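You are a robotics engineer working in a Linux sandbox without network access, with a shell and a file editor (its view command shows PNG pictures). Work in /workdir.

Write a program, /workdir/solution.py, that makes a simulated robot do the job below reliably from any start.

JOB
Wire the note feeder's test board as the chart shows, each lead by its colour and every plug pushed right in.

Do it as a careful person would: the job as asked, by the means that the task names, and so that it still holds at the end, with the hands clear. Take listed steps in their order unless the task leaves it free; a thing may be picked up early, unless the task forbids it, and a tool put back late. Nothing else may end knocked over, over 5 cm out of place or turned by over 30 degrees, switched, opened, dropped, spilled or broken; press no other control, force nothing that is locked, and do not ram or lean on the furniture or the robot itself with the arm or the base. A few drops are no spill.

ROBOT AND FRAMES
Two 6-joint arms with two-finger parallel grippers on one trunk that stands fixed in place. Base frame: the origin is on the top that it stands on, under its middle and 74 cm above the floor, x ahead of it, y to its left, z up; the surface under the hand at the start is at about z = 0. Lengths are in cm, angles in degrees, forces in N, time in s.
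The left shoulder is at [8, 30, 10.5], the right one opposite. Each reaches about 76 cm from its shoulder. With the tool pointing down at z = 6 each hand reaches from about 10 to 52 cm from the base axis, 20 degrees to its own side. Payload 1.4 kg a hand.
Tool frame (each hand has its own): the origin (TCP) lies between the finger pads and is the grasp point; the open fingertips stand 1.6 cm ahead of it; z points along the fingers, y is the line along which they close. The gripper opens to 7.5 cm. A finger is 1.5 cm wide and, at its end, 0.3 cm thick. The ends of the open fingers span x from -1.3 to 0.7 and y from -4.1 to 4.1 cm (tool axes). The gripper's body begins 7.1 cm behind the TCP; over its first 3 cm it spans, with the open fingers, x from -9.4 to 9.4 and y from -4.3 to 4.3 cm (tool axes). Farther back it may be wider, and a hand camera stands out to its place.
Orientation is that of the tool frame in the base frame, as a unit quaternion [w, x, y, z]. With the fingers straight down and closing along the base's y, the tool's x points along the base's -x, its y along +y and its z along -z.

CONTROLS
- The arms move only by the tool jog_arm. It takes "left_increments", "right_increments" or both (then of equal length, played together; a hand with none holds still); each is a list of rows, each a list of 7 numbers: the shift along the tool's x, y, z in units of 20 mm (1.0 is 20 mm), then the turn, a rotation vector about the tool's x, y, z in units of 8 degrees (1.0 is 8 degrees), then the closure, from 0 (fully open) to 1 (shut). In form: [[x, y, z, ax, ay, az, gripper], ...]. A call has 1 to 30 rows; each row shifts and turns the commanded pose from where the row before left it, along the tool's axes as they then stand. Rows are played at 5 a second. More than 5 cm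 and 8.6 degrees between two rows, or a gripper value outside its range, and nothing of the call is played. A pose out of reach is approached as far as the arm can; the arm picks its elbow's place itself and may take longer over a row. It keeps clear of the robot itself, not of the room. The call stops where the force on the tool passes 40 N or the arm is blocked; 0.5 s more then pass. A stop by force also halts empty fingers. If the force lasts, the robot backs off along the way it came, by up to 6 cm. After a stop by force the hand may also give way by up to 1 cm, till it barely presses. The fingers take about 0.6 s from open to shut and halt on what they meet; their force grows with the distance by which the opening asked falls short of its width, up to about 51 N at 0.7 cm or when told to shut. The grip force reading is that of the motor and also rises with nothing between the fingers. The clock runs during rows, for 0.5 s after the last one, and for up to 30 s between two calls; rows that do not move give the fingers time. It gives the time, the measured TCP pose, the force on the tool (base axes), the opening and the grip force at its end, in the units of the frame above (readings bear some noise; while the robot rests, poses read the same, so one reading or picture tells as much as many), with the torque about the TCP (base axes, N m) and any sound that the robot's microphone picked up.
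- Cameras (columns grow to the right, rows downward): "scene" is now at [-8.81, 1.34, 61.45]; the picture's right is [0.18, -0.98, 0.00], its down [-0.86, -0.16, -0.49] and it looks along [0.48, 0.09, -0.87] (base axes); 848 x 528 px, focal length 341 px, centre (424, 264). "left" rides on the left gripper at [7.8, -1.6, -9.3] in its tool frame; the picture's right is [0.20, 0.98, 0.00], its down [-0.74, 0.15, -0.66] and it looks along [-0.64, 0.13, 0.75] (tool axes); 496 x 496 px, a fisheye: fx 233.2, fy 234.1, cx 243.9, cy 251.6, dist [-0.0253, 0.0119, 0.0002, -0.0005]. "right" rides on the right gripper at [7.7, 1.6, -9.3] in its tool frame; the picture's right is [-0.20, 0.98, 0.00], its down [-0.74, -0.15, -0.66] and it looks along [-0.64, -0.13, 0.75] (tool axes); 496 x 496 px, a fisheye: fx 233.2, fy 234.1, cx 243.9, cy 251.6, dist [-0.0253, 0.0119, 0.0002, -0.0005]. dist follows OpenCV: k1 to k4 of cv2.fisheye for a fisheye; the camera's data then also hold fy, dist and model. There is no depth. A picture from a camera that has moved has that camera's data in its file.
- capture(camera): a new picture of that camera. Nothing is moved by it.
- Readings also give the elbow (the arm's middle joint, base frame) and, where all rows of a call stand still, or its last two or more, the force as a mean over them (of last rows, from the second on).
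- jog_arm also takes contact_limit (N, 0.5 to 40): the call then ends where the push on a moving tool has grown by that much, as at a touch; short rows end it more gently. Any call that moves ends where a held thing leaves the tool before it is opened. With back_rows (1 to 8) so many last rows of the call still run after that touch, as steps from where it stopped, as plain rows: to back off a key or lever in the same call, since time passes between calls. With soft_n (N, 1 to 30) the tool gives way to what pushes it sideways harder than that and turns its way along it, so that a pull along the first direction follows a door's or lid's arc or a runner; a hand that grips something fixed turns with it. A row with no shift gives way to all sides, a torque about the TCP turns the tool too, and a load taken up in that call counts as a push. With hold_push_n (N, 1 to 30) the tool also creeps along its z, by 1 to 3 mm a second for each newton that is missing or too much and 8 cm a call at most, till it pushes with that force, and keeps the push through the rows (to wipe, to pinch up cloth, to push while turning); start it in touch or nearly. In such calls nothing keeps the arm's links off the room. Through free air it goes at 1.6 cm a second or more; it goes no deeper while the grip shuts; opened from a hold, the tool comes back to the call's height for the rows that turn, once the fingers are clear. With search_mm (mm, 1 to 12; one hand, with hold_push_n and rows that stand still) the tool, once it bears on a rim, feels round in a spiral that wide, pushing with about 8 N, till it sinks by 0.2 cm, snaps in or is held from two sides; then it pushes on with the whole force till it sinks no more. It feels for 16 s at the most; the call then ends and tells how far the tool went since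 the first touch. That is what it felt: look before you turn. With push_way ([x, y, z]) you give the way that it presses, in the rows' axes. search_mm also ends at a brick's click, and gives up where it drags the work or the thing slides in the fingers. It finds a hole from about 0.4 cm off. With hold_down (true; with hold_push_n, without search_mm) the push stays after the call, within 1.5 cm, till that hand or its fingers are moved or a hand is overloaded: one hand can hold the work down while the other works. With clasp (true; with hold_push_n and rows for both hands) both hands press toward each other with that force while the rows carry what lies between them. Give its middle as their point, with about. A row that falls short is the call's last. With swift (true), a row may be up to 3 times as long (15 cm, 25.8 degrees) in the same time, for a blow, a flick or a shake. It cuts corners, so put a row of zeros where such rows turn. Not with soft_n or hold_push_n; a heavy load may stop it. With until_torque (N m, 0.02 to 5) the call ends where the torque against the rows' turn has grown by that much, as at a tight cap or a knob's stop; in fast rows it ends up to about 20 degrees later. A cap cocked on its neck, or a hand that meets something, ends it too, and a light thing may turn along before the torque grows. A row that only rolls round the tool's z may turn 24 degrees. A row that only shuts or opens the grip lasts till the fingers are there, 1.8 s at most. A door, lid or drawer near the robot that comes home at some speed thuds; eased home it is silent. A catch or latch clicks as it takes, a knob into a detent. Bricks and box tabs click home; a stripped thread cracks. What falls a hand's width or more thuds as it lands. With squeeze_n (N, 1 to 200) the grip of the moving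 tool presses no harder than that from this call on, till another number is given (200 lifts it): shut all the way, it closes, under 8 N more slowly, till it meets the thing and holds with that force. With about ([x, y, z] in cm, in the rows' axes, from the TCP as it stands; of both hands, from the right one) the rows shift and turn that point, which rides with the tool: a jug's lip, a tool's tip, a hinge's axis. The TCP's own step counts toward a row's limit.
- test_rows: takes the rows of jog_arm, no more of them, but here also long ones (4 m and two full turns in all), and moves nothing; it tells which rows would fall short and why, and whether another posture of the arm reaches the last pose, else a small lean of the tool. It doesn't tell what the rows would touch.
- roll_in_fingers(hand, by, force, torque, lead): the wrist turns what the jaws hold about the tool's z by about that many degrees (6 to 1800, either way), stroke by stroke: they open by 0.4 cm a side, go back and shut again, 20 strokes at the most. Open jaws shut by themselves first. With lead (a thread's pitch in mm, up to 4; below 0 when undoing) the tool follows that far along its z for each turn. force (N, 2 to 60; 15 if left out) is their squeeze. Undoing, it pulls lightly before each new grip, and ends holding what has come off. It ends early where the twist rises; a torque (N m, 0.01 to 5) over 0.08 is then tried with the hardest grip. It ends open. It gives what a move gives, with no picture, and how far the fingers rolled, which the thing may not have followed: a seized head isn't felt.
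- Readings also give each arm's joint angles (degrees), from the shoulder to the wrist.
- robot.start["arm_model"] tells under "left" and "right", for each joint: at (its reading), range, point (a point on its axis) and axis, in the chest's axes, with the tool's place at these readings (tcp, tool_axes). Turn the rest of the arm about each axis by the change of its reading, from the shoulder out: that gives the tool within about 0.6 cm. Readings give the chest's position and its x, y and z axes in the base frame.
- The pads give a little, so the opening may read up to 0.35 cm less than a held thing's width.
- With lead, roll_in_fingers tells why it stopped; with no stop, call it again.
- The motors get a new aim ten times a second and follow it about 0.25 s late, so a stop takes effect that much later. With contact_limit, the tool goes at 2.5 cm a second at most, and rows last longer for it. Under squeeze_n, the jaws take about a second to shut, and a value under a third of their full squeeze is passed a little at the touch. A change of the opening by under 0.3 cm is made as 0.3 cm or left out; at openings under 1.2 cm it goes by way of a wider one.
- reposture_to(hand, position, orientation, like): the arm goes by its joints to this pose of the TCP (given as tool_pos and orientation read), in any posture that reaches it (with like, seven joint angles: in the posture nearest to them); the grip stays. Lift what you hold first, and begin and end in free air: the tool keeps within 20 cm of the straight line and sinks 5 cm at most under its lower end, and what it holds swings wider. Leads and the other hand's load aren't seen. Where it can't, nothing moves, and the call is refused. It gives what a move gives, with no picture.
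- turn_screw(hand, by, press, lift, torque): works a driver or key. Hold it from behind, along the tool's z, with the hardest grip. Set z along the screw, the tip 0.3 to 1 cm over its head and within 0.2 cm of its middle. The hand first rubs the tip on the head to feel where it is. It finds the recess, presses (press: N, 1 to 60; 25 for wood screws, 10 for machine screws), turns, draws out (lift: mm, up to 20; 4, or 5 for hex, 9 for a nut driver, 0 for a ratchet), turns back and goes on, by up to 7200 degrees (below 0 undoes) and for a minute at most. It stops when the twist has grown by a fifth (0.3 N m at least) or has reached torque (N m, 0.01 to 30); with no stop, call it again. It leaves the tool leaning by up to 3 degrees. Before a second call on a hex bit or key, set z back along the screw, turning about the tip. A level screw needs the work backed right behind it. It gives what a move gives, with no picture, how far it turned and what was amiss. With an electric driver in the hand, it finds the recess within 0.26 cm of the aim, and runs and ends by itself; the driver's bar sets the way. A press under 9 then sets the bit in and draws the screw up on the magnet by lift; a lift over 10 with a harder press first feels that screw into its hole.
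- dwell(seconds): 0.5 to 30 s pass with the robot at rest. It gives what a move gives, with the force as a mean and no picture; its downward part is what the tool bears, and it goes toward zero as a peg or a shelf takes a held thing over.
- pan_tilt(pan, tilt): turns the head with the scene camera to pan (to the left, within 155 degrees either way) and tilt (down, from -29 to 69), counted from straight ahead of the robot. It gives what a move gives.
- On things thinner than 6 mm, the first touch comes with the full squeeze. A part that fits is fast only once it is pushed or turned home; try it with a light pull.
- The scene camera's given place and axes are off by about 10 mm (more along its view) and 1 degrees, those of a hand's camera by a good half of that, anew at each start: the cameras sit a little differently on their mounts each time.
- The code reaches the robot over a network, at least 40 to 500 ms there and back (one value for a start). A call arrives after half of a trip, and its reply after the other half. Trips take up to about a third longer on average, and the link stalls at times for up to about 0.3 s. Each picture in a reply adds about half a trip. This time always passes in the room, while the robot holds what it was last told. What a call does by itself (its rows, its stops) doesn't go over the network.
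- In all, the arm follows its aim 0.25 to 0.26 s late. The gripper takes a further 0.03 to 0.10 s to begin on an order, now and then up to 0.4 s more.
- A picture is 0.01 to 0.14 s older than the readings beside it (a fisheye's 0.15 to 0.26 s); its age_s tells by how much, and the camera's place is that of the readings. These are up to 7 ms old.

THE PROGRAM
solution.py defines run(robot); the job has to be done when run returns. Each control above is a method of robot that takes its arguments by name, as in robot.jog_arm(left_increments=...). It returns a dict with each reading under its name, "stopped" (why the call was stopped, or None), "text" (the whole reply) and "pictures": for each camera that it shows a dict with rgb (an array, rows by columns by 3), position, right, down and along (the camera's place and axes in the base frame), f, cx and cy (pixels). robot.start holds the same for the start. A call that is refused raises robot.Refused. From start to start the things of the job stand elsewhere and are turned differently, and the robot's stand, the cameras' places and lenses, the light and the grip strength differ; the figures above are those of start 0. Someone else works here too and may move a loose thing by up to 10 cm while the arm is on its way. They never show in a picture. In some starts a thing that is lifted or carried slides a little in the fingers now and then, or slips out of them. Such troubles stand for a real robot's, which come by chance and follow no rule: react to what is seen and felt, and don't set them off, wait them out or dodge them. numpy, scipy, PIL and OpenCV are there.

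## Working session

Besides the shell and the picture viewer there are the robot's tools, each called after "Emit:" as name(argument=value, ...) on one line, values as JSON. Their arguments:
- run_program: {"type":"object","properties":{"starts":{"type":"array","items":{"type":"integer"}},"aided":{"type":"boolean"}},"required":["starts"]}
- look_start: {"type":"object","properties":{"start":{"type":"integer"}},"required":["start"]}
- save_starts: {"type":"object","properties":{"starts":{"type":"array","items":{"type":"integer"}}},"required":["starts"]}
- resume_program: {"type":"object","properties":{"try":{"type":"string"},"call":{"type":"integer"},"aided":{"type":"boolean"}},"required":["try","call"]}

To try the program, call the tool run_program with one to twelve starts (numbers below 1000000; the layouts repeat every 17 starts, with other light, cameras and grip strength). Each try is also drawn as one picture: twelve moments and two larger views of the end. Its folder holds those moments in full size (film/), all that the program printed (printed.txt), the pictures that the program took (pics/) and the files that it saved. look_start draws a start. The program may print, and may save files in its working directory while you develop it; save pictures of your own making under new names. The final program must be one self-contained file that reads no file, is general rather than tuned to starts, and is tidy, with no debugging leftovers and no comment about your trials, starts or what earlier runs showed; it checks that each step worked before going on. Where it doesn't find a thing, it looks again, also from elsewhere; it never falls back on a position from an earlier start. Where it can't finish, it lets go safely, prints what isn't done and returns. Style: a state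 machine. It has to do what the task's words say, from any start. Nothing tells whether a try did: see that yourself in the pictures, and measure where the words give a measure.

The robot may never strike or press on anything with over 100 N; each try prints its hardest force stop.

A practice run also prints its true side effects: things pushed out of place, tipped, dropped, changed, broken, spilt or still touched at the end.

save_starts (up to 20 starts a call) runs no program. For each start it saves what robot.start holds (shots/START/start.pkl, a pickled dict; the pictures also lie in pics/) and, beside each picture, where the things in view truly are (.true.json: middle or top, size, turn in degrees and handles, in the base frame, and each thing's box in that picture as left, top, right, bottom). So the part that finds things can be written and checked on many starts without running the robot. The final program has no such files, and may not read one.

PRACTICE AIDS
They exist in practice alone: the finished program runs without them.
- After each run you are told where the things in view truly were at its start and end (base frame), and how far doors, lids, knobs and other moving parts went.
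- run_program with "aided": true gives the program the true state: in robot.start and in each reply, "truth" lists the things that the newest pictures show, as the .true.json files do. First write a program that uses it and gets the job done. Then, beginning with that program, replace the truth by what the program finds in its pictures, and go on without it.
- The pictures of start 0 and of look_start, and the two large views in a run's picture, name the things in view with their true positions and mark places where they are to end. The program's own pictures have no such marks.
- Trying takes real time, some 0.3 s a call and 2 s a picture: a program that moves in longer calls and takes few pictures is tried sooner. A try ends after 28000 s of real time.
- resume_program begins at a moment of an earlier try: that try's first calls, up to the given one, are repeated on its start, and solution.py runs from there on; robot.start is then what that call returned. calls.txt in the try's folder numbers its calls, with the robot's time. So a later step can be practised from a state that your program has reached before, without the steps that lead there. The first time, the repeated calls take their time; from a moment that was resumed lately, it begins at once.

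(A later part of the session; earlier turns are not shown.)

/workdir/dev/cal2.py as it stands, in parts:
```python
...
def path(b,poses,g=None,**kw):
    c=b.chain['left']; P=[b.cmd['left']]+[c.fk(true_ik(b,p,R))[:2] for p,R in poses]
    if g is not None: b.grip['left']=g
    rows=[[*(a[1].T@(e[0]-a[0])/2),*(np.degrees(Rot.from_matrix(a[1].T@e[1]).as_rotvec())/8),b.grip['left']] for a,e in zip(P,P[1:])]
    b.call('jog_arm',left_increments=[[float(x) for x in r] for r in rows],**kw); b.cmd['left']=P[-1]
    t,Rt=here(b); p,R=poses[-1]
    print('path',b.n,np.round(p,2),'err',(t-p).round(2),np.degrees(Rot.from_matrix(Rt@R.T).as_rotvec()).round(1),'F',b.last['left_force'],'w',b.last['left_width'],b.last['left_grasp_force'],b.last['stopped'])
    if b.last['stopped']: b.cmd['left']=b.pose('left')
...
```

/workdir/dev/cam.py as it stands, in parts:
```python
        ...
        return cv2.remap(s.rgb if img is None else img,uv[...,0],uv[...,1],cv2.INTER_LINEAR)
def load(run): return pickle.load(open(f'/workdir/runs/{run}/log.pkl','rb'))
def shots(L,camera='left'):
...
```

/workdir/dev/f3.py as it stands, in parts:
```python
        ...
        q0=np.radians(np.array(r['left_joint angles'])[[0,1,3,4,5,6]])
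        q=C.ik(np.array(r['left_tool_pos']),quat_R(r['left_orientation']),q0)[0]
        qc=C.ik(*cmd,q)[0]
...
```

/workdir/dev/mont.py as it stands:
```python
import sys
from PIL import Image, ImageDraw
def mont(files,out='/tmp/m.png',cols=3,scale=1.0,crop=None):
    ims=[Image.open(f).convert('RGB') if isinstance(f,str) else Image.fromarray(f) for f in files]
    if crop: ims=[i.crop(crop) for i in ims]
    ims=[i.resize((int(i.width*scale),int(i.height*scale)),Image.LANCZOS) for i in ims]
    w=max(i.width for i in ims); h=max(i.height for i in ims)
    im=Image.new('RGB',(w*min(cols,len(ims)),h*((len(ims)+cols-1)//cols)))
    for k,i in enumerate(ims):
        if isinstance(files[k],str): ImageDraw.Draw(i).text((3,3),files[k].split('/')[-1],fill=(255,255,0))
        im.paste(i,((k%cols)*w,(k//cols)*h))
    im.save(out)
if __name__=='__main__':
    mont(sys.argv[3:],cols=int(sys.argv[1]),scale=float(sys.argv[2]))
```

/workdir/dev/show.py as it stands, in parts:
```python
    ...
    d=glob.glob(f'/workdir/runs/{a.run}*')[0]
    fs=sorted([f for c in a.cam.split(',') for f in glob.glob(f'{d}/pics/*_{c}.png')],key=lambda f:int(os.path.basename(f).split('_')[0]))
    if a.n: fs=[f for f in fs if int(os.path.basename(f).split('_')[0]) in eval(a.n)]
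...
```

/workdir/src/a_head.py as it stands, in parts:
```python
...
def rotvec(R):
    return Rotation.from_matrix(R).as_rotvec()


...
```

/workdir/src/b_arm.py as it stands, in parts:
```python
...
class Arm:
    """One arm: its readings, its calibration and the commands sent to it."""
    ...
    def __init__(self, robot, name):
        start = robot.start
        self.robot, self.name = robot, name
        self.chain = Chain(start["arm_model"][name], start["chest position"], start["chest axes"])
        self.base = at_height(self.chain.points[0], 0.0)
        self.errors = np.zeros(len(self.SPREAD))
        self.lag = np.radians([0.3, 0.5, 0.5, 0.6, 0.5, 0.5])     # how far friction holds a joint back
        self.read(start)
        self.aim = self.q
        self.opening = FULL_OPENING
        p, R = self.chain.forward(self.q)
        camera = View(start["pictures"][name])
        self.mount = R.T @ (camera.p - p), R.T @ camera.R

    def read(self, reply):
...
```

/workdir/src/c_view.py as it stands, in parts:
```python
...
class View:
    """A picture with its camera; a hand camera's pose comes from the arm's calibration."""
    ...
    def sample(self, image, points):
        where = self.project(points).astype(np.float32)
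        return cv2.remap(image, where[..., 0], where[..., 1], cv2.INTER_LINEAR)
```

Emit:
run_program(starts=[2,5,8,12], aided=true)

```text
start 2: the program crashed; ended at 46 s after 27 calls; force stops 0; side effects: none; picture: runs/018_start2/film.png
truly, at the start (base frame, cm): red lead middle [29.1, 7.1, 0.3]; red plug middle [38.8, 8.1, 0.6], turned 73.0 degrees; red plug middle [38.3, 4.1, 0.6], turned -85.0 degrees; yellow lead middle [27.2, -2.1, 0.3]; yellow plug middle [36.6, 0.6, 0.6], turned 83.0 degrees; yellow plug middle [36.9, -3.4, 0.6], turned -74.0 degrees; blue lead middle [41.1, 59.9, 0.3]; blue plug middle [43.9, 69.3, 0.6], turned 140.0 degrees; blue plug middle [47.4, 67.3, 0.6], turned -17.0 degrees; black lead middle [28.2, -12.6, 0.3]; black plug middle [37.1, -8.5, 0.6], turned 92.0 degrees; black plug middle [38.0, -12.4, 0.6], turned -65.0 degrees; test board middle [30.6, 32.2, 3.0], turned -97.0 degrees; wiring chart middle [59.9, 34.1, 13.3], turned -84.0 degrees
truly, at the end (base frame, cm): red lead middle [29.1, 7.1, 0.3]; red plug middle [38.8, 8.1, 0.6], turned 73.0 degrees; red plug middle [38.3, 4.1, 0.6], turned -85.0 degrees; yellow lead middle [27.2, -2.1, 0.3]; yellow plug middle [36.6, 0.6, 0.6], turned 83.0 degrees; yellow plug middle [36.9, -3.4, 0.6], turned -74.0 degrees; blue lead middle [41.1, 59.9, 0.3]; blue plug middle [43.9, 69.3, 0.6], turned 140.0 degrees; blue plug middle [47.4, 67.3, 0.6], turned -17.0 degrees; black lead middle [28.2, -12.6, 0.3]; black plug middle [37.1, -8.5, 0.6], turned 92.0 degrees; black plug middle [38.0, -12.4, 0.6], turned -65.0 degrees; test board middle [30.6, 32.2, 3.0], turned -97.0 degrees; wiring chart middle [59.9, 34.1, 13.3], turned -84.0 degrees
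park [24.9198687  52.19994477 16.95998671]
left 60 815 0.6249063014984131
left [-38.   8.  95.  80.  69.  18.] low 13.1 dq [ 0.49  0.31 -0.07 -0.04  0.31  0.27] lag [-0.19 -0.81  0.57 -0.56 -0.81  0.23]
left [-67. -11. 119.  81.  58.  60.] low 12.9 dq [ 0.07 -0.08  0.06 -0.01  0.19  0.27] lag [-0.37 -0.42  0.44  0.61 -0.69  0.23]
left [-31. -28. 128.  74.  77. 103.] low 11.4 dq [ 0.25 -0.39  0.12  0.02 -0.23  0.35] lag [ 0.05 -0.11  0.38 -0.62  0.73  0.15]
left [  4.  -6. 107.  78. 112.  60.] low 11.4 dq [0.07 0.14 0.15 0.05 0.12 0.07] lag [ 0.23  0.36 -0.65  0.55  0.38 -0.57]
left [ 6.  8. 93. 81. 97.  4.] low 12.4 dq [ 0.04 -0.11  0.21  0.16  0.15  0.24] lag [ 0.26  0.61 -0.71  0.44 -0.65 -0.74]
left [ 42.   7. 109.  80. 130.  -8.] low 11.5 dq [ 0.1  -0.1   0.02 -0.25 -0.01  0.02] lag [ 0.2  -0.4   0.48 -0.35  0.51 -0.52]
left [ 20.  12.  98.  82. 108. -52.] low 10.8 dq [ 0.02 -0.08 -0.09 -0.02  0.1   0.14] lag [-0.32  0.58 -0.41  0.62 -0.6  -0.64]
left [  9. -23. 120.  64.  89. -81.] low 10.9 dq [ 0.3   0.34 -0.25 -0.08  0.42  0.48] lag [-0.6  -0.84  0.75 -0.52 -0.92 -0.98]
left [ 38. -27. 118.  82. 114. -99.] low 13.1 dq [-0.46 -0.17 -0.13  0.08 -0.36 -1.  ] lag [ 0.76 -0.33 -0.37  0.52  0.86  0.5 ]
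left [-28. -15. 104.  81.  65. -44.] low 15.5 dq [ 0.05  0.43 -0.14 -0.01 -0.    0.13] lag [-0.35  0.07 -0.36 -0.59 -0.5   0.37]
Traceback (most recent call last):
  File "solution.py", line 369, in run
    L.go(L.solve(*lookpose(L, at_height(P, 0), 27, b + 180, 65, b + 180))); L.look()
    ~~~~^^^^^^^^^^^^^^^^^^^^^^^^^^^^^^^^^^^^^^^^^^^^^^^^^^^^^^^^^^^^^^^^^^
  File "solution.py", line 245, in go
    if not self.follow([*via, self.lead(q, via[-1] if len(via) else self.q)], **options):
                              ~~~~~~~~~^^^^^^^^^^^^^^^^^^^^^^^^^^^^^^^^^^^^
  File "solution.py", line 241, in lead
    return q + self.lag * np.clip((q - start) / math.radians(0.25), -1, 1)
                                   ~~^~~~~~~
TypeError: unsupported operand type(s) for -: 'NoneType' and 'float'

start 5: the program crashed; ended at 38 s after 27 calls; force stops 0; side effects: none; picture: runs/018_start5/film.png
truly, at the start (base frame, cm): red lead middle [23.9, 8.1, 0.3]; red plug middle [33.6, 7.9, 0.6], turned 66.0 degrees; red plug middle [32.7, 4.0, 0.6], turned -92.0 degrees; yellow lead middle [22.9, -1.4, 0.3]; yellow plug middle [32.5, 0.5, 0.6], turned 80.0 degrees; yellow plug middle [32.5, -3.5, 0.6], turned -88.0 degrees; blue lead middle [38.8, 49.7, 0.3]; blue plug middle [34.4, 58.5, 0.6], turned 175.0 degrees; blue plug middle [38.3, 59.3, 0.6], turned 19.0 degrees; black lead middle [22.3, -6.4, 0.3]; black plug middle [31.3, -10.0, 0.6], turned 52.0 degrees; black plug middle [29.1, -13.4, 0.6], turned -109.0 degrees; wiring chart middle [53.9, 30.0, 13.3], turned -95.0 degrees; test board middle [24.9, 32.5, 3.1], turned -94.0 degrees
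truly, at the end (base frame, cm): red lead middle [23.9, 8.1, 0.3]; red plug middle [33.6, 7.9, 0.6], turned 66.0 degrees; red plug middle [32.7, 4.0, 0.6], turned -92.0 degrees; yellow lead middle [22.9, -1.4, 0.3]; yellow plug middle [32.5, 0.5, 0.6], turned 80.0 degrees; yellow plug middle [32.5, -3.5, 0.6], turned -88.0 degrees; blue lead middle [38.8, 49.7, 0.3]; blue plug middle [34.4, 58.5, 0.6], turned 175.0 degrees; blue plug middle [38.3, 59.3, 0.6], turned 19.0 degrees; black lead middle [22.3, -6.4, 0.3]; black plug middle [31.3, -10.0, 0.6], turned 52.0 degrees; black plug middle [29.1, -13.4, 0.6], turned -109.0 degrees; test board middle [24.9, 32.5, 3.1], turned -94.0 degrees; wiring chart middle [53.9, 30.0, 13.3], turned -95.0 degrees
park [25.0699597  52.20000917 16.88998032]
left 23 1499 0.9095189571380615
left [-16.  -4. 104.  76.  81. -13.] low 12.9 dq [-0.13  0.26 -0.19 -0.04 -0.13 -0.15] lag [ 0.43 -0.76  0.69 -0.56 -0.37 -0.35]
left [  7.  -5. 105.  80.  97.   5.] low 12.7 dq [ 0.4  -0.13  0.11 -0.03  0.04  0.35] lag [-0.1  -0.37  0.39  0.63  0.46  0.15]
left [  7. -10. 109.  78. 103.  36.] low 12.5 dq [-0.04 -0.05  0.04 -0.03 -0.2   0.16] lag [-0.12 -0.45  0.46 -0.57  0.7   0.34]
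left [  4. -19. 116.  81. 112.  60.] low 12.5 dq [ 0.35  0.02  0.01  0.19 -0.01  0.48] lag [-0.65 -0.52  0.49  0.41  0.51  0.02]
left [-47. -16. 114.  80.  74.  56.] low 12.3 dq [ 0.16  0.05  0.04 -0.19  0.11 -0.21] lag [-0.46  0.45 -0.54 -0.41 -0.61 -0.29]
left [ 50.  -2. 122.  79. 122. -35.] low 9.3 dq [ 0.14  0.2  -0.03 -0.22 -0.16 -0.02] lag [ 0.16  0.3   0.53 -0.38  0.66 -0.48]
left [ 31. -22. 125.  74. 117. -44.] low 10.2 dq [ 0.22  0.25 -0.13 -0.04 -0.02  0.1 ] lag [-0.52 -0.75  0.63 -0.56 -0.48 -0.6 ]
left [ 11.  -9. 110.  78.  91. -63.] low 12.2 dq [0.13 0.11 0.2  0.05 0.02 0.01] lag [-0.43  0.39 -0.7   0.55 -0.52 -0.51]
left [ 36. -15. 120.  77. 107. -73.] low 11.8 dq [ 0.26  0.16 -0.06 -0.01 -0.09  0.25] lag [ 0.04 -0.66  0.56 -0.59  0.59 -0.75]
left [  38.  -20.  123.   79.  115. -106.] low 11.8 dq [ 0.08  0.16 -0.34  0.27 -0.39  0.14] lag [ 0.22 -0.66  0.84  0.33  0.89 -0.64]
Traceback (most recent call last):
  File "solution.py", line 369, in run
    L.go(L.solve(*lookpose(L, at_height(P, 0), 27, b + 180, 65, b + 180))); L.look()
    ~~~~^^^^^^^^^^^^^^^^^^^^^^^^^^^^^^^^^^^^^^^^^^^^^^^^^^^^^^^^^^^^^^^^^^
  File "solution.py", line 245, in go
    if not self.follow([*via, self.lead(q, via[-1] if len(via) else self.q)], **options):
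                              ~~~~~~~~~^^^^^^^^^^^^^^^^^^^^^^^^^^^^^^^^^^^^
  File "solution.py", line 241, in lead
    return q + self.lag * np.clip((q - start) / math.radians(0.25), -1, 1)
                                   ~~^~~~~~~
TypeError: unsupported operand type(s) for -: 'NoneType' and 'float'

start 8: the program crashed; ended at 46 s after 23 calls; force stops 0; side effects: none; picture: runs/018_start8/film.png
truly, at the start (base frame, cm): red lead middle [27.9, 5.3, 0.3]; red plug middle [37.5, 7.3, 0.6], turned 79.0 degrees; red plug middle [37.5, 3.3, 0.6], turned -81.0 degrees; yellow lead middle [28.0, -1.2, 0.3]; yellow plug middle [37.7, 2.0, 0.6], turned 86.0 degrees; yellow plug middle [37.5, -3.5, 0.6], turned -146.0 degrees; blue lead middle [47.9, 60.0, 0.3]; blue plug middle [43.2, 68.5, 0.6], turned -174.0 degrees; blue plug middle [47.1, 69.7, 0.6], turned 29.0 degrees; black lead middle [38.8, -3.4, 0.3]; black plug middle [48.5, -5.5, 0.6], turned 61.0 degrees; black plug middle [46.8, -9.1, 0.6], turned -61.0 degrees; test board middle [33.0, 29.2, 3.0], turned -96.0 degrees; wiring chart middle [59.5, 28.0, 13.3], turned -92.0 degrees
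truly, at the end (base frame, cm): red lead middle [27.9, 5.3, 0.3]; red plug middle [37.5, 7.3, 0.6], turned 79.0 degrees; red plug middle [37.5, 3.3, 0.6], turned -81.0 degrees; yellow lead middle [28.0, -1.2, 0.3]; yellow plug middle [37.7, 2.0, 0.6], turned 86.0 degrees; yellow plug middle [37.5, -3.5, 0.6], turned -146.0 degrees; blue lead middle [47.9, 60.0, 0.3]; blue plug middle [43.2, 68.5, 0.6], turned -174.0 degrees; blue plug middle [47.1, 69.7, 0.6], turned 29.0 degrees; black lead middle [38.8, -3.4, 0.3]; black plug middle [48.5, -5.5, 0.6], turned 61.0 degrees; black plug middle [46.8, -9.1, 0.6], turned -61.0 degrees; test board middle [33.0, 29.2, 3.0], turned -96.0 degrees; wiring chart middle [59.5, 28.0, 13.3], turned -92.0 degrees
park [25.26997886 52.38992641 17.08995161]
left 60 593 0.509209156036377
left [-7. 12. 87. 76. 82. -4.] low 13.0 dq [-0.02  0.57 -0.23  0.02 -0.21 -0.18] lag [ 0.32 -1.07  0.73 -0.62 -0.29 -0.32]
left [ 18. -24. 126.  47. 102. -35.] low 12.3 dq [ 0.33  0.26 -0.22 -0.    0.2   0.12] lag [-0.03 -0.76  0.72 -0.6   0.3  -0.62]
left [ 45.   5. 113.  66. 137.   1.] low 10.5 dq [ 0.13 -0.04  0.24 -0.12 -0.09  0.07] lag [ 0.17  0.54 -0.74  0.72  0.59  0.43]
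left [ 10.   0. 100.  80. 112.  66.] low 10.4 dq [-0.25 -0.17  0.35 -0.2  -0.16 -0.07] lag [-0.05 -0.33 -0.85  0.8  -0.34  0.57]
left [-12. -19. 117.  74.  89. 100.] low 12.5 dq [-0.42  0.27  0.12 -0.16 -0.28 -0.35] lag [ 0.12 -0.77  0.38 -0.44 -0.22  0.85]
left [-45. -10. 118.  81.  53. 107.] low 12.8 dq [-0.05  0.23  0.03  0.12 -0.2   0.21] lag [-0.25  0.27  0.47  0.48 -0.3   0.29]
left [-22. -25. 119.  66.  75.  50.] low 14.8 dq [ 0.2  -0.1   0.5  -0.3   0.04  0.13] lag [ 0.1  -0.4   0.   -0.3   0.46 -0.63]
left [-52.   4. 120.  73.  40.   9.] low 10.1 dq [-0.24 -0.15  0.59  0.15 -0.12 -0.61] lag [-0.06  0.65 -0.09  0.45 -0.38  0.11]
skip low 6.271022766188523
skip low 7.197142072811855
Traceback (most recent call last):
  File "solution.py", line 369, in run
    L.go(L.solve(*lookpose(L, at_height(P, 0), 27, b + 180, 65, b + 180))); L.look()
    ~~~~^^^^^^^^^^^^^^^^^^^^^^^^^^^^^^^^^^^^^^^^^^^^^^^^^^^^^^^^^^^^^^^^^^
  File "solution.py", line 245, in go
    if not self.follow([*via, self.lead(q, via[-1] if len(via) else self.q)], **options):
                              ~~~~~~~~~^^^^^^^^^^^^^^^^^^^^^^^^^^^^^^^^^^^^
  File "solution.py", line 241, in lead
    return q + self.lag * np.clip((q - start) / math.radians(0.25), -1, 1)
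                                   ~~^~~~~~~
TypeError: unsupported operand type(s) for -: 'NoneType' and 'float'

start 12: the program crashed; ended at 45 s after 27 calls; force stops 0; side effects: none; picture: runs/018_start12/film.png
truly, at the start (base frame, cm): red lead middle [25.2, -1.8, 0.3]; red plug middle [33.6, 3.1, 0.6], turned 101.0 degrees; red plug middle [34.9, -0.6, 0.6], turned -67.0 degrees; yellow lead middle [27.9, -6.7, 0.3]; yellow plug middle [37.5, -4.5, 0.6], turned 87.0 degrees; yellow plug middle [37.5, -8.5, 0.6], turned -82.0 degrees; blue lead middle [40.5, 52.2, 0.3]; blue plug middle [36.3, 61.0, 0.6], turned -178.0 degrees; blue plug middle [40.2, 61.9, 0.6], turned 25.0 degrees; black lead middle [34.9, -18.4, 0.3]; black plug middle [43.3, -13.4, 0.6], turned 98.0 degrees; black plug middle [44.6, -17.2, 0.6], turned -59.0 degrees; test board middle [30.0, 26.2, 3.0], turned -100.0 degrees; wiring chart middle [59.5, 21.3, 13.3], turned -87.0 degrees
truly, at the end (base frame, cm): red lead middle [25.2, -1.8, 0.3]; red plug middle [33.6, 3.1, 0.6], turned 101.0 degrees; red plug middle [34.9, -0.6, 0.6], turned -67.0 degrees; yellow lead middle [27.9, -6.7, 0.3]; yellow plug middle [37.5, -4.5, 0.6], turned 87.0 degrees; yellow plug middle [37.5, -8.5, 0.6], turned -82.0 degrees; blue lead middle [40.5, 52.2, 0.3]; blue plug middle [36.3, 61.0, 0.6], turned -178.0 degrees; blue plug middle [40.2, 61.9, 0.6], turned 25.0 degrees; black lead middle [34.9, -18.4, 0.3]; black plug middle [43.3, -13.4, 0.6], turned 98.0 degrees; black plug middle [44.6, -17.2, 0.6], turned -59.0 degrees; test board middle [30.0, 26.2, 3.0], turned -100.0 degrees; wiring chart middle [59.5, 21.3, 13.3], turned -87.0 degrees
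park [24.93994324 52.38995551 17.06992018]
left 60 918 0.6656649112701416
left [-2.  4. 95. 74. 83.  1.] low 12.9 dq [-0.04 -0.06  0.31 -0.33 -0.1   0.18] lag [ 0.34 -0.44  0.19 -0.27 -0.4   0.32]
left [-34.   9. 108.  78.  59.  26.] low 10.1 dq [ 0.01  0.05 -0.01  0.45  0.22  0.02] lag [-0.31  0.45  0.51  0.15 -0.72  0.48]
left [-55. -16. 131.  70.  45.  40.] low 10.2 dq [ 0.12 -0.04 -0.11 -0.15 -0.11 -0.04] lag [-0.42 -0.46  0.61 -0.45 -0.39  0.54]
left [-13.  -9. 103.  82.  89.  58.] low 11.9 dq [-0.17 -0.4   0.77 -0.08 -0.27 -0.1 ] lag [ 0.47  0.9  -1.27  0.68  0.77  0.6 ]
left [ 39. -17. 117.  67. 124.  46.] low 12.9 dq [ 0.28 -0.31  0.31  0.05 -0.19  0.34] lag [ 0.02 -0.19  0.19 -0.65  0.69 -0.84]
left [-20. -24. 120.  75.  76. 111.] low 11.8 dq [ 0.59 -0.09 -0.5   0.64  0.18  0.61] lag [-0.89 -0.41  1.   -0.04 -0.68 -0.11]
left [ 50.  16. 102.  82. 121. -35.] low 9.8 dq [ 0.12 -0.22  0.    0.42 -0.39  0.09] lag [ 0.18  0.72 -0.5   0.18  0.89 -0.59]
left [ 33. -22. 113.  71. 100. -57.] low 10.4 dq [ 0.81 -0.38  0.11  0.05  0.4   0.37] lag [-1.11 -0.12  0.39 -0.65 -0.9  -0.87]
left [  49.  -23.  123.   78.  112. -103.] low 13.7 dq [ 0.22 -0.08 -0.21  0.42 -0.09  0.04] lag [ 0.08 -0.4   0.71  0.18  0.59 -0.54]
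left [  -5.  -18.  106.   81.   68. -111.] low 13.7 dq [ 0.12  0.29  0.03  0.21  0.1  -0.27] lag [-0.42  0.21 -0.53  0.39 -0.6  -0.23]
Traceback (most recent call last):
  File "solution.py", line 369, in run
    L.go(L.solve(*lookpose(L, at_height(P, 0), 27, b + 180, 65, b + 180))); L.look()
    ~~~~^^^^^^^^^^^^^^^^^^^^^^^^^^^^^^^^^^^^^^^^^^^^^^^^^^^^^^^^^^^^^^^^^^
  File "solution.py", line 245, in go
    if not self.follow([*via, self.lead(q, via[-1] if len(via) else self.q)], **options):
                              ~~~~~~~~~^^^^^^^^^^^^^^^^^^^^^^^^^^^^^^^^^^^^
  File "solution.py", line 241, in lead
    return q + self.lag * np.clip((q - start) / math.radians(0.25), -1, 1)
                                   ~~^~~~~~~
TypeError: unsupported operand type(s) for -: 'NoneType' and 'float'
```

```bash
ls -la --time-style=full-iso /workdir/runs/0{18,19,20,21}*/log.pkl
```

```text
-rw-r--r-- 1 agent agent 13132884 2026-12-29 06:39:26.236035942 +0000 /workdir/runs/018_start12/log.pkl
-rw-r--r-- 1 agent agent 13131531 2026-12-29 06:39:24.836035883 +0000 /workdir/runs/018_start2/log.pkl
-rw-r--r-- 1 agent agent 13130691 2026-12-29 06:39:18.412035612 +0000 /workdir/runs/018_start5/log.pkl
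-rw-r--r-- 1 agent agent 11640836 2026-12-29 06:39:22.420035781 +0000 /workdir/runs/018_start8/log.pklls: cannot access '/workdir/runs/019*/log.pkl': No such file or directory
ls: cannot access '/workdir/runs/020*/log.pkl': No such file or directory
ls: cannot access '/workdir/runs/021*/log.pkl': No such file or directory
```

```bash
cd /workdir/dev; df -h /workdir | tail -1; cat > off.py <<'E'
"""offline helpers: load sources and logs"""
import glob, pickle, os, sys, json
from PIL import Image, ImageDraw
for _f in sorted(glob.glob('/workdir/src/[a-z]_*.py')): exec(compile(open(_f).read(), _f, 'exec'))
from mont import mont
np.set_printoptions(suppress=True, linewidth=170, precision=2)
def truth(r, name): return [t for t in r.get('truth', []) if name in t['name']]
def loadlog(run):
    d = glob.glob(f'/workdir/runs/{run}')[0]
    log = pickle.load(open(d + '/log.pkl', 'rb'))
    files = {c: sorted(glob.glob(f'{d}/pics/*_{c}.png'), key=lambda f: int(os.path.basename(f).split('_')[0])) for c in ('left', 'right', 'scene')}
    for n, kw, r in log:
        for c, p in r.get('pictures', {}).items():
            if 'rgb' not in p and 'jpg' in p: p['rgb'] = cv2.imdecode(p['jpg'], 1)
    return log
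class Fake:
    def __init__(s, start): s.start = start
def replay(run):
    log = loadlog(run); rob = Fake(log[0][2]); A = {h: Arm(rob, h) for h in ('left', 'right')}; V = []
    for i, (n, kw, r) in enumerate(log):
        if 'left_tool_pos' in r:
            for a in A.values(): a.read(r)
        if n == 'capture':
            c = kw['camera']; v = View(r['pictures'][c], A.get(c)); v.cam = c; v.truth = r.get('truth', []); v.call = i; v.raw = r['pictures'][c]; V.append(v)
    return A, V, log
def show(a, g=0.8): return ((np.asarray(a) / 255.) ** g * 255).astype(np.uint8)
E
python3 - <<'E'
exec(open('/workdir/dev/off.py').read())
ims=[];sc=[]
for s in (5,8,12):
    A,V,log=replay(f'018_start{s}')
    sc.append(V[0].rgb)
    ims+=[np.rot90(v.rgb,2) for v in V[1:7]]
    print([float(np.abs(v.p-v.raw['position']).max().round(3)) for v in V[1:]],[float(np.degrees(np.linalg.norm(rotvec(v.R.T@View(v.raw).R))).round(2)) for v in V[1:]])
mont(ims,cols=6,scale=0.62); mont(sc,cols=2,scale=1,out='/tmp/s.png')
E
```

```text
/dev/vda        252G  2.0G   80G   3% /
[0.022, 0.024, 0.01, 0.036, 0.033, 0.024, 0.024, 0.027, 0.024, 0.033, 0.028, 0.055] [0.07, 0.03, 0.07, 0.05, 0.08, 0.07, 0.13, 0.12, 0.13, 0.07, 0.12, 0.08]
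[0.053, 0.004, 0.038, 0.07, 0.059, 0.055, 0.095, 0.044, 0.055, 0.028] [0.27, 0.08, 0.06, 0.07, 0.11, 0.21, 0.26, 0.38, 0.24, 0.06]
[0.018, 0.026, 0.037, 0.074, 0.039, 0.015, 0.052, 0.036, 0.048, 0.038, 0.031, 0.022] [0.09, 0.08, 0.07, 0.2, 0.15, 0.04, 0.11, 0.09, 0.19, 0.22, 0.13, 0.16]
```

View /tmp/m.png

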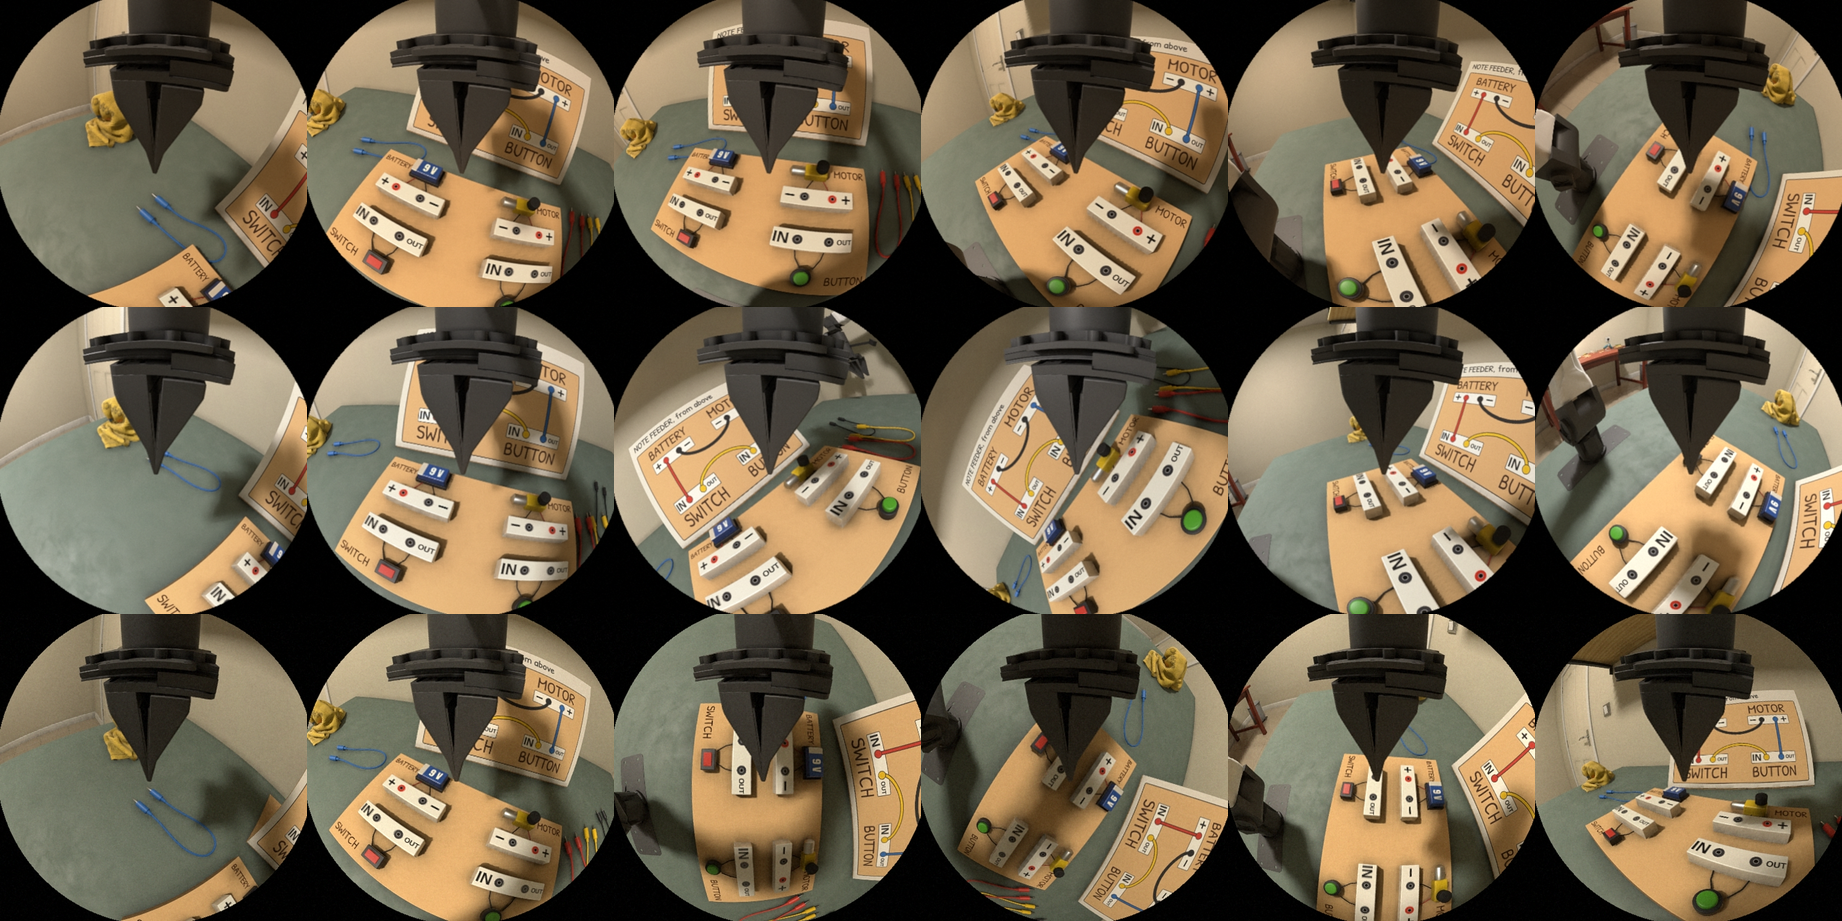

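View /tmp/s.png

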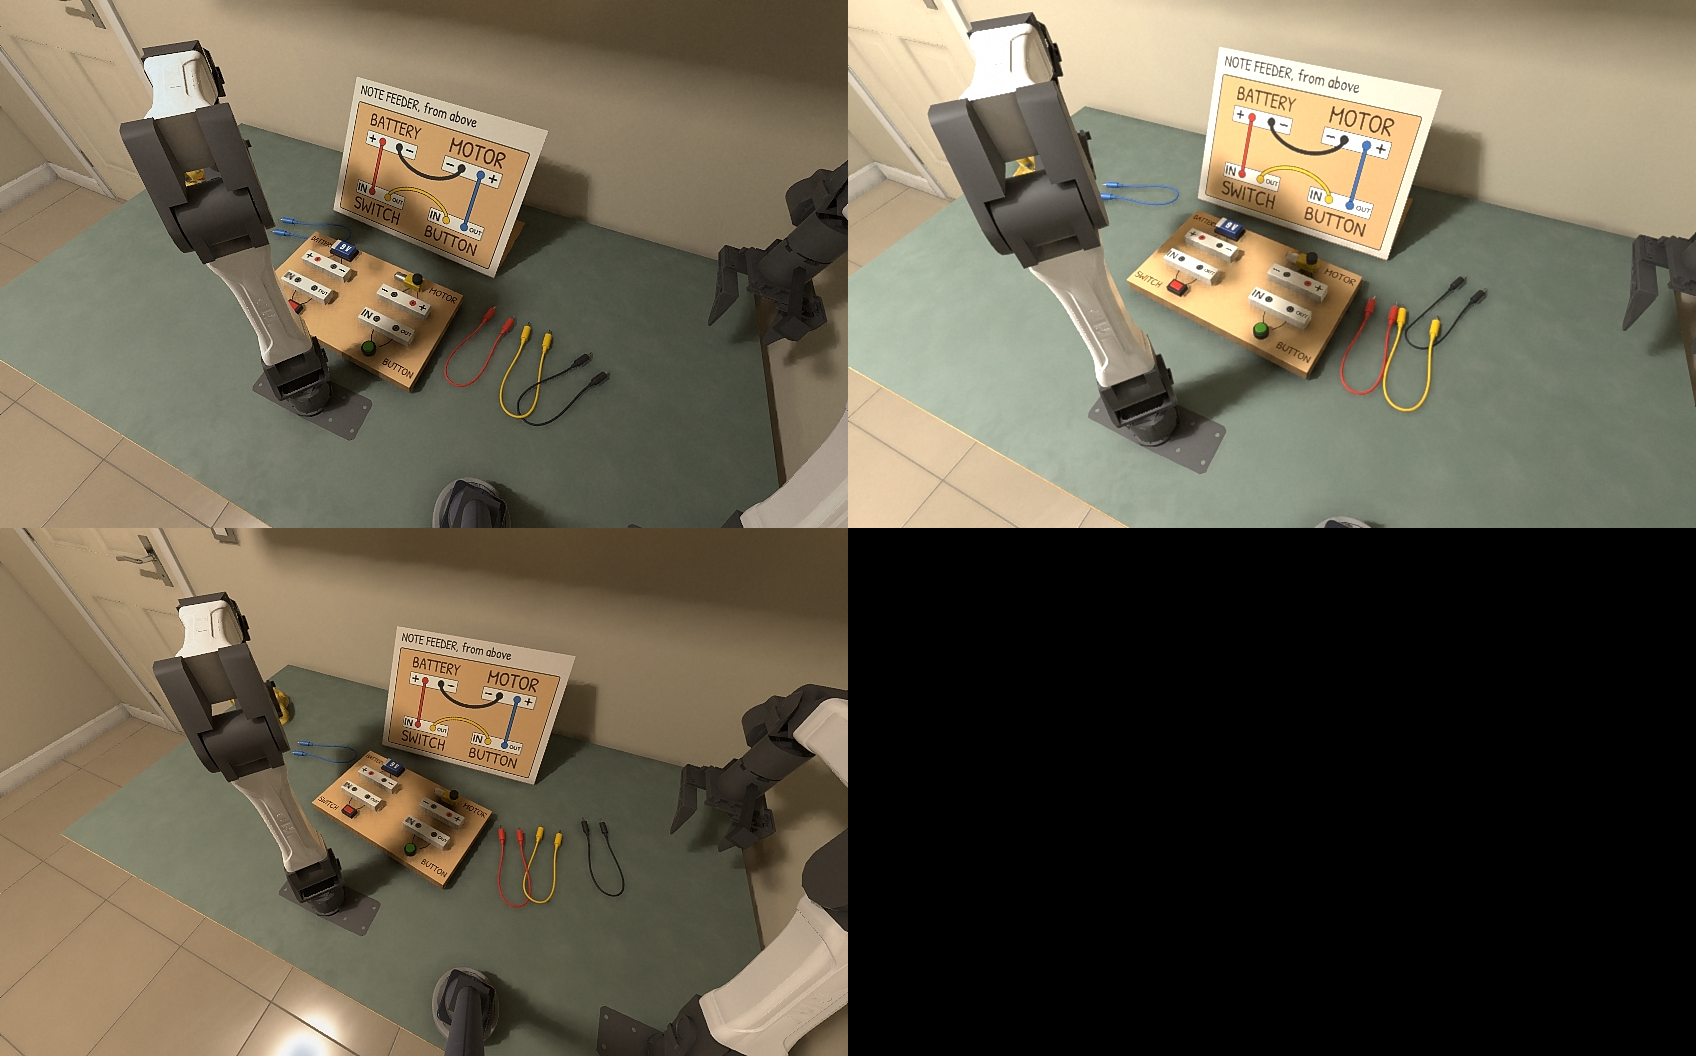

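```bash
cd /workdir/dev; python3 - <<'E'
exec(open('/workdir/dev/off.py').read())
import matplotlib; matplotlib.use('Agg'); import matplotlib.pyplot as plt
fig,ax=plt.subplots(3,4,figsize=(18,12))
for k,s in enumerate((2,5,8,12)):
    A,V,log=replay(f'018_start{s}')
    for j,vs in enumerate(([V[0]],V[1:8],[View(log[0][2]['pictures']['right'])])):
        px=np.concatenate([cv2.GaussianBlur(v.rgb,(0,0),0.8).reshape(-1,3) for v in vs]).astype(float); px=px[px.max(1)>25]
        l=np.log(px+8); rg=l[:,0]-l[:,1]; gb=l[:,1]-l[:,2]
        i=np.random.default_rng(0).permutation(len(px))[:150000]
        ax[j,k].scatter(rg[i],gb[i],c=px[i]/255,s=2); ax[j,k].set_xlim(-0.8,1.5); ax[j,k].set_ylim(-0.7,1.8); ax[j,k].grid(); ax[j,k].set_facecolor('#c8d8ff')
plt.tight_layout(); plt.savefig('/tmp/m.png',dpi=90)
E
```

```text
Traceback (most recent call last):
  File "<stdin>", line 2, in <module>
ModuleNotFoundError: No module named 'matplotlib'
```

View /tmp/m.png

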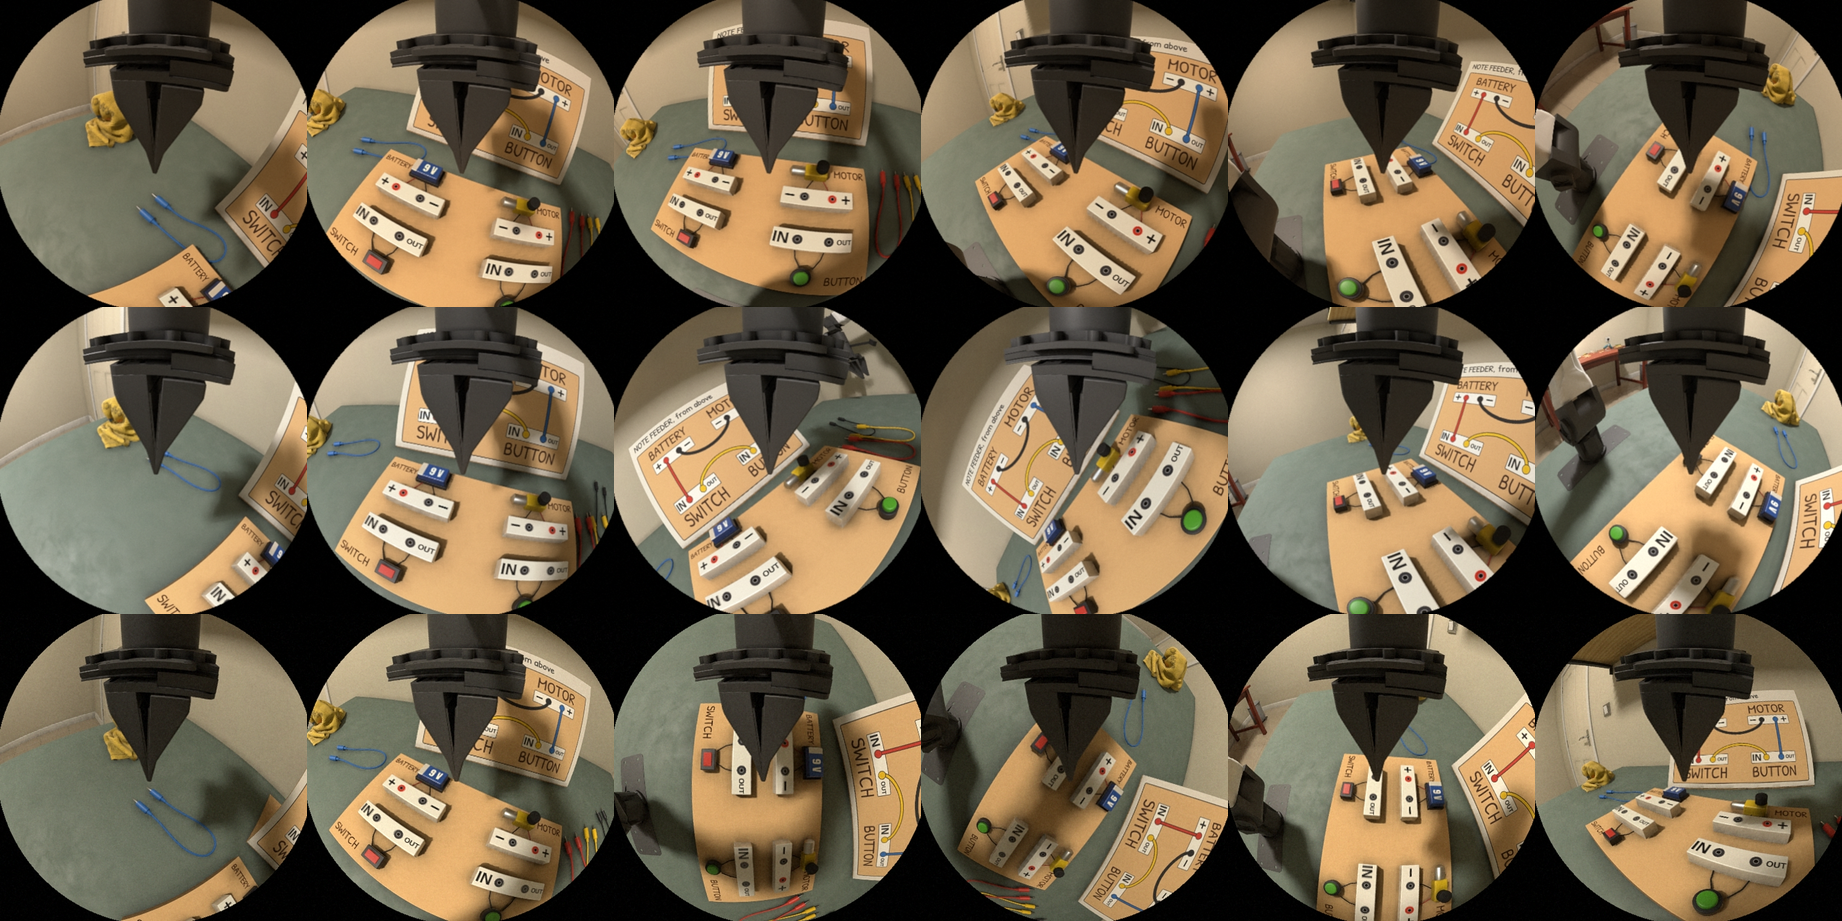

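```bash
cd /workdir/dev; python3 - <<'E'
exec(open('/workdir/dev/off.py').read())
ims=[]
def plot(vs):
    px=np.concatenate([cv2.GaussianBlur(v.rgb,(0,0),0.8).reshape(-1,3) for v in vs]).astype(float); px=px[px.max(1)>25]
    l=np.log(px+8); rg=l[:,0]-l[:,1]; gb=l[:,1]-l[:,2]
    im=np.full((375,345,3),(200,215,255),np.uint8); X=lambda a:np.clip(((a+0.8)*150),0,344).astype(int); Y=lambda b:np.clip((1.8-b)*150,0,374).astype(int)
    for g in np.arange(-0.5,1.6,0.5): im[:,X(np.array(g))]=120 if g else 0; im[Y(np.array(g))]=120 if g else 0
    im[Y(gb),X(rg)]=px; return im
for j in range(2):
  for s in (2,5,8,12):
    A,V,log=replay(f'018_start{s}'); ims.append(plot([V[0]] if j==0 else V[1:8]))
mont(ims,cols=4)
for s in range(17):
    st=pickle.load(open(f'/workdir/shots/{s}/start.pkl','rb')); o=[]
    for c in ('scene','left','right'):
        v=View(st['pictures'][c]); P=np.array([[[x,y,0.] for x in np.arange(36,50,1.)] for y in (np.arange(-40,-18,1.) if c!='left' else np.arange(56,64,1.))])
        m=np.median(v.sample(v.rgb,P).reshape(-1,3),0); l=np.log(m+8); o+=[m[1],l[0]-l[1],l[1]-l[2]]
    print(s,np.array(o))
E
```

```text
0 [83.    0.    0.19 96.   -0.01  0.16 95.    0.    0.18]
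1 [86.5  -0.02  0.19 93.   -0.03  0.18 90.    0.01  0.2 ]
2 [ 83.    -0.06   0.17 105.    -0.05   0.12 103.    -0.02   0.22]
3 [ 82.    -0.02   0.18  93.    -0.01   0.14 103.     0.02   0.19]
4 [ 99.     0.02   0.22 116.    -0.01   0.16 125.     0.01   0.19]
5 [ 80.    -0.03   0.16 114.    -0.01   0.18  90.     0.     0.19]
6 [105.    -0.04   0.17 100.     0.05   0.2  111.    -0.03   0.2 ]
7 [101.     0.02   0.19 103.5    0.03   0.2  114.     0.06   0.18]
8 [123.    -0.06   0.13 121.    -0.06   0.08 106.    -0.02   0.16]
9 [ 99.     0.01   0.18 102.     0.04   0.19 100.     0.02   0.19]
10 [105.     0.02   0.17 134.     0.03   0.18 112.     0.01   0.17]
11 [100.     0.01   0.19  99.     0.05   0.21 112.     0.02   0.21]
12 [ 80.     0.     0.2  108.5   -0.05   0.15  97.     0.03   0.24]
13 [106.     0.     0.19 123.    -0.05   0.17 122.    -0.01   0.17]
14 [89.    0.03  0.19 97.    0.04  0.18 99.    0.06  0.2 ]
15 [ 91.    -0.02   0.14 111.    -0.03   0.09 109.    -0.03   0.16]
16 [ 88.     0.05   0.21  86.     0.02   0.17 103.    -0.03   0.19]
```

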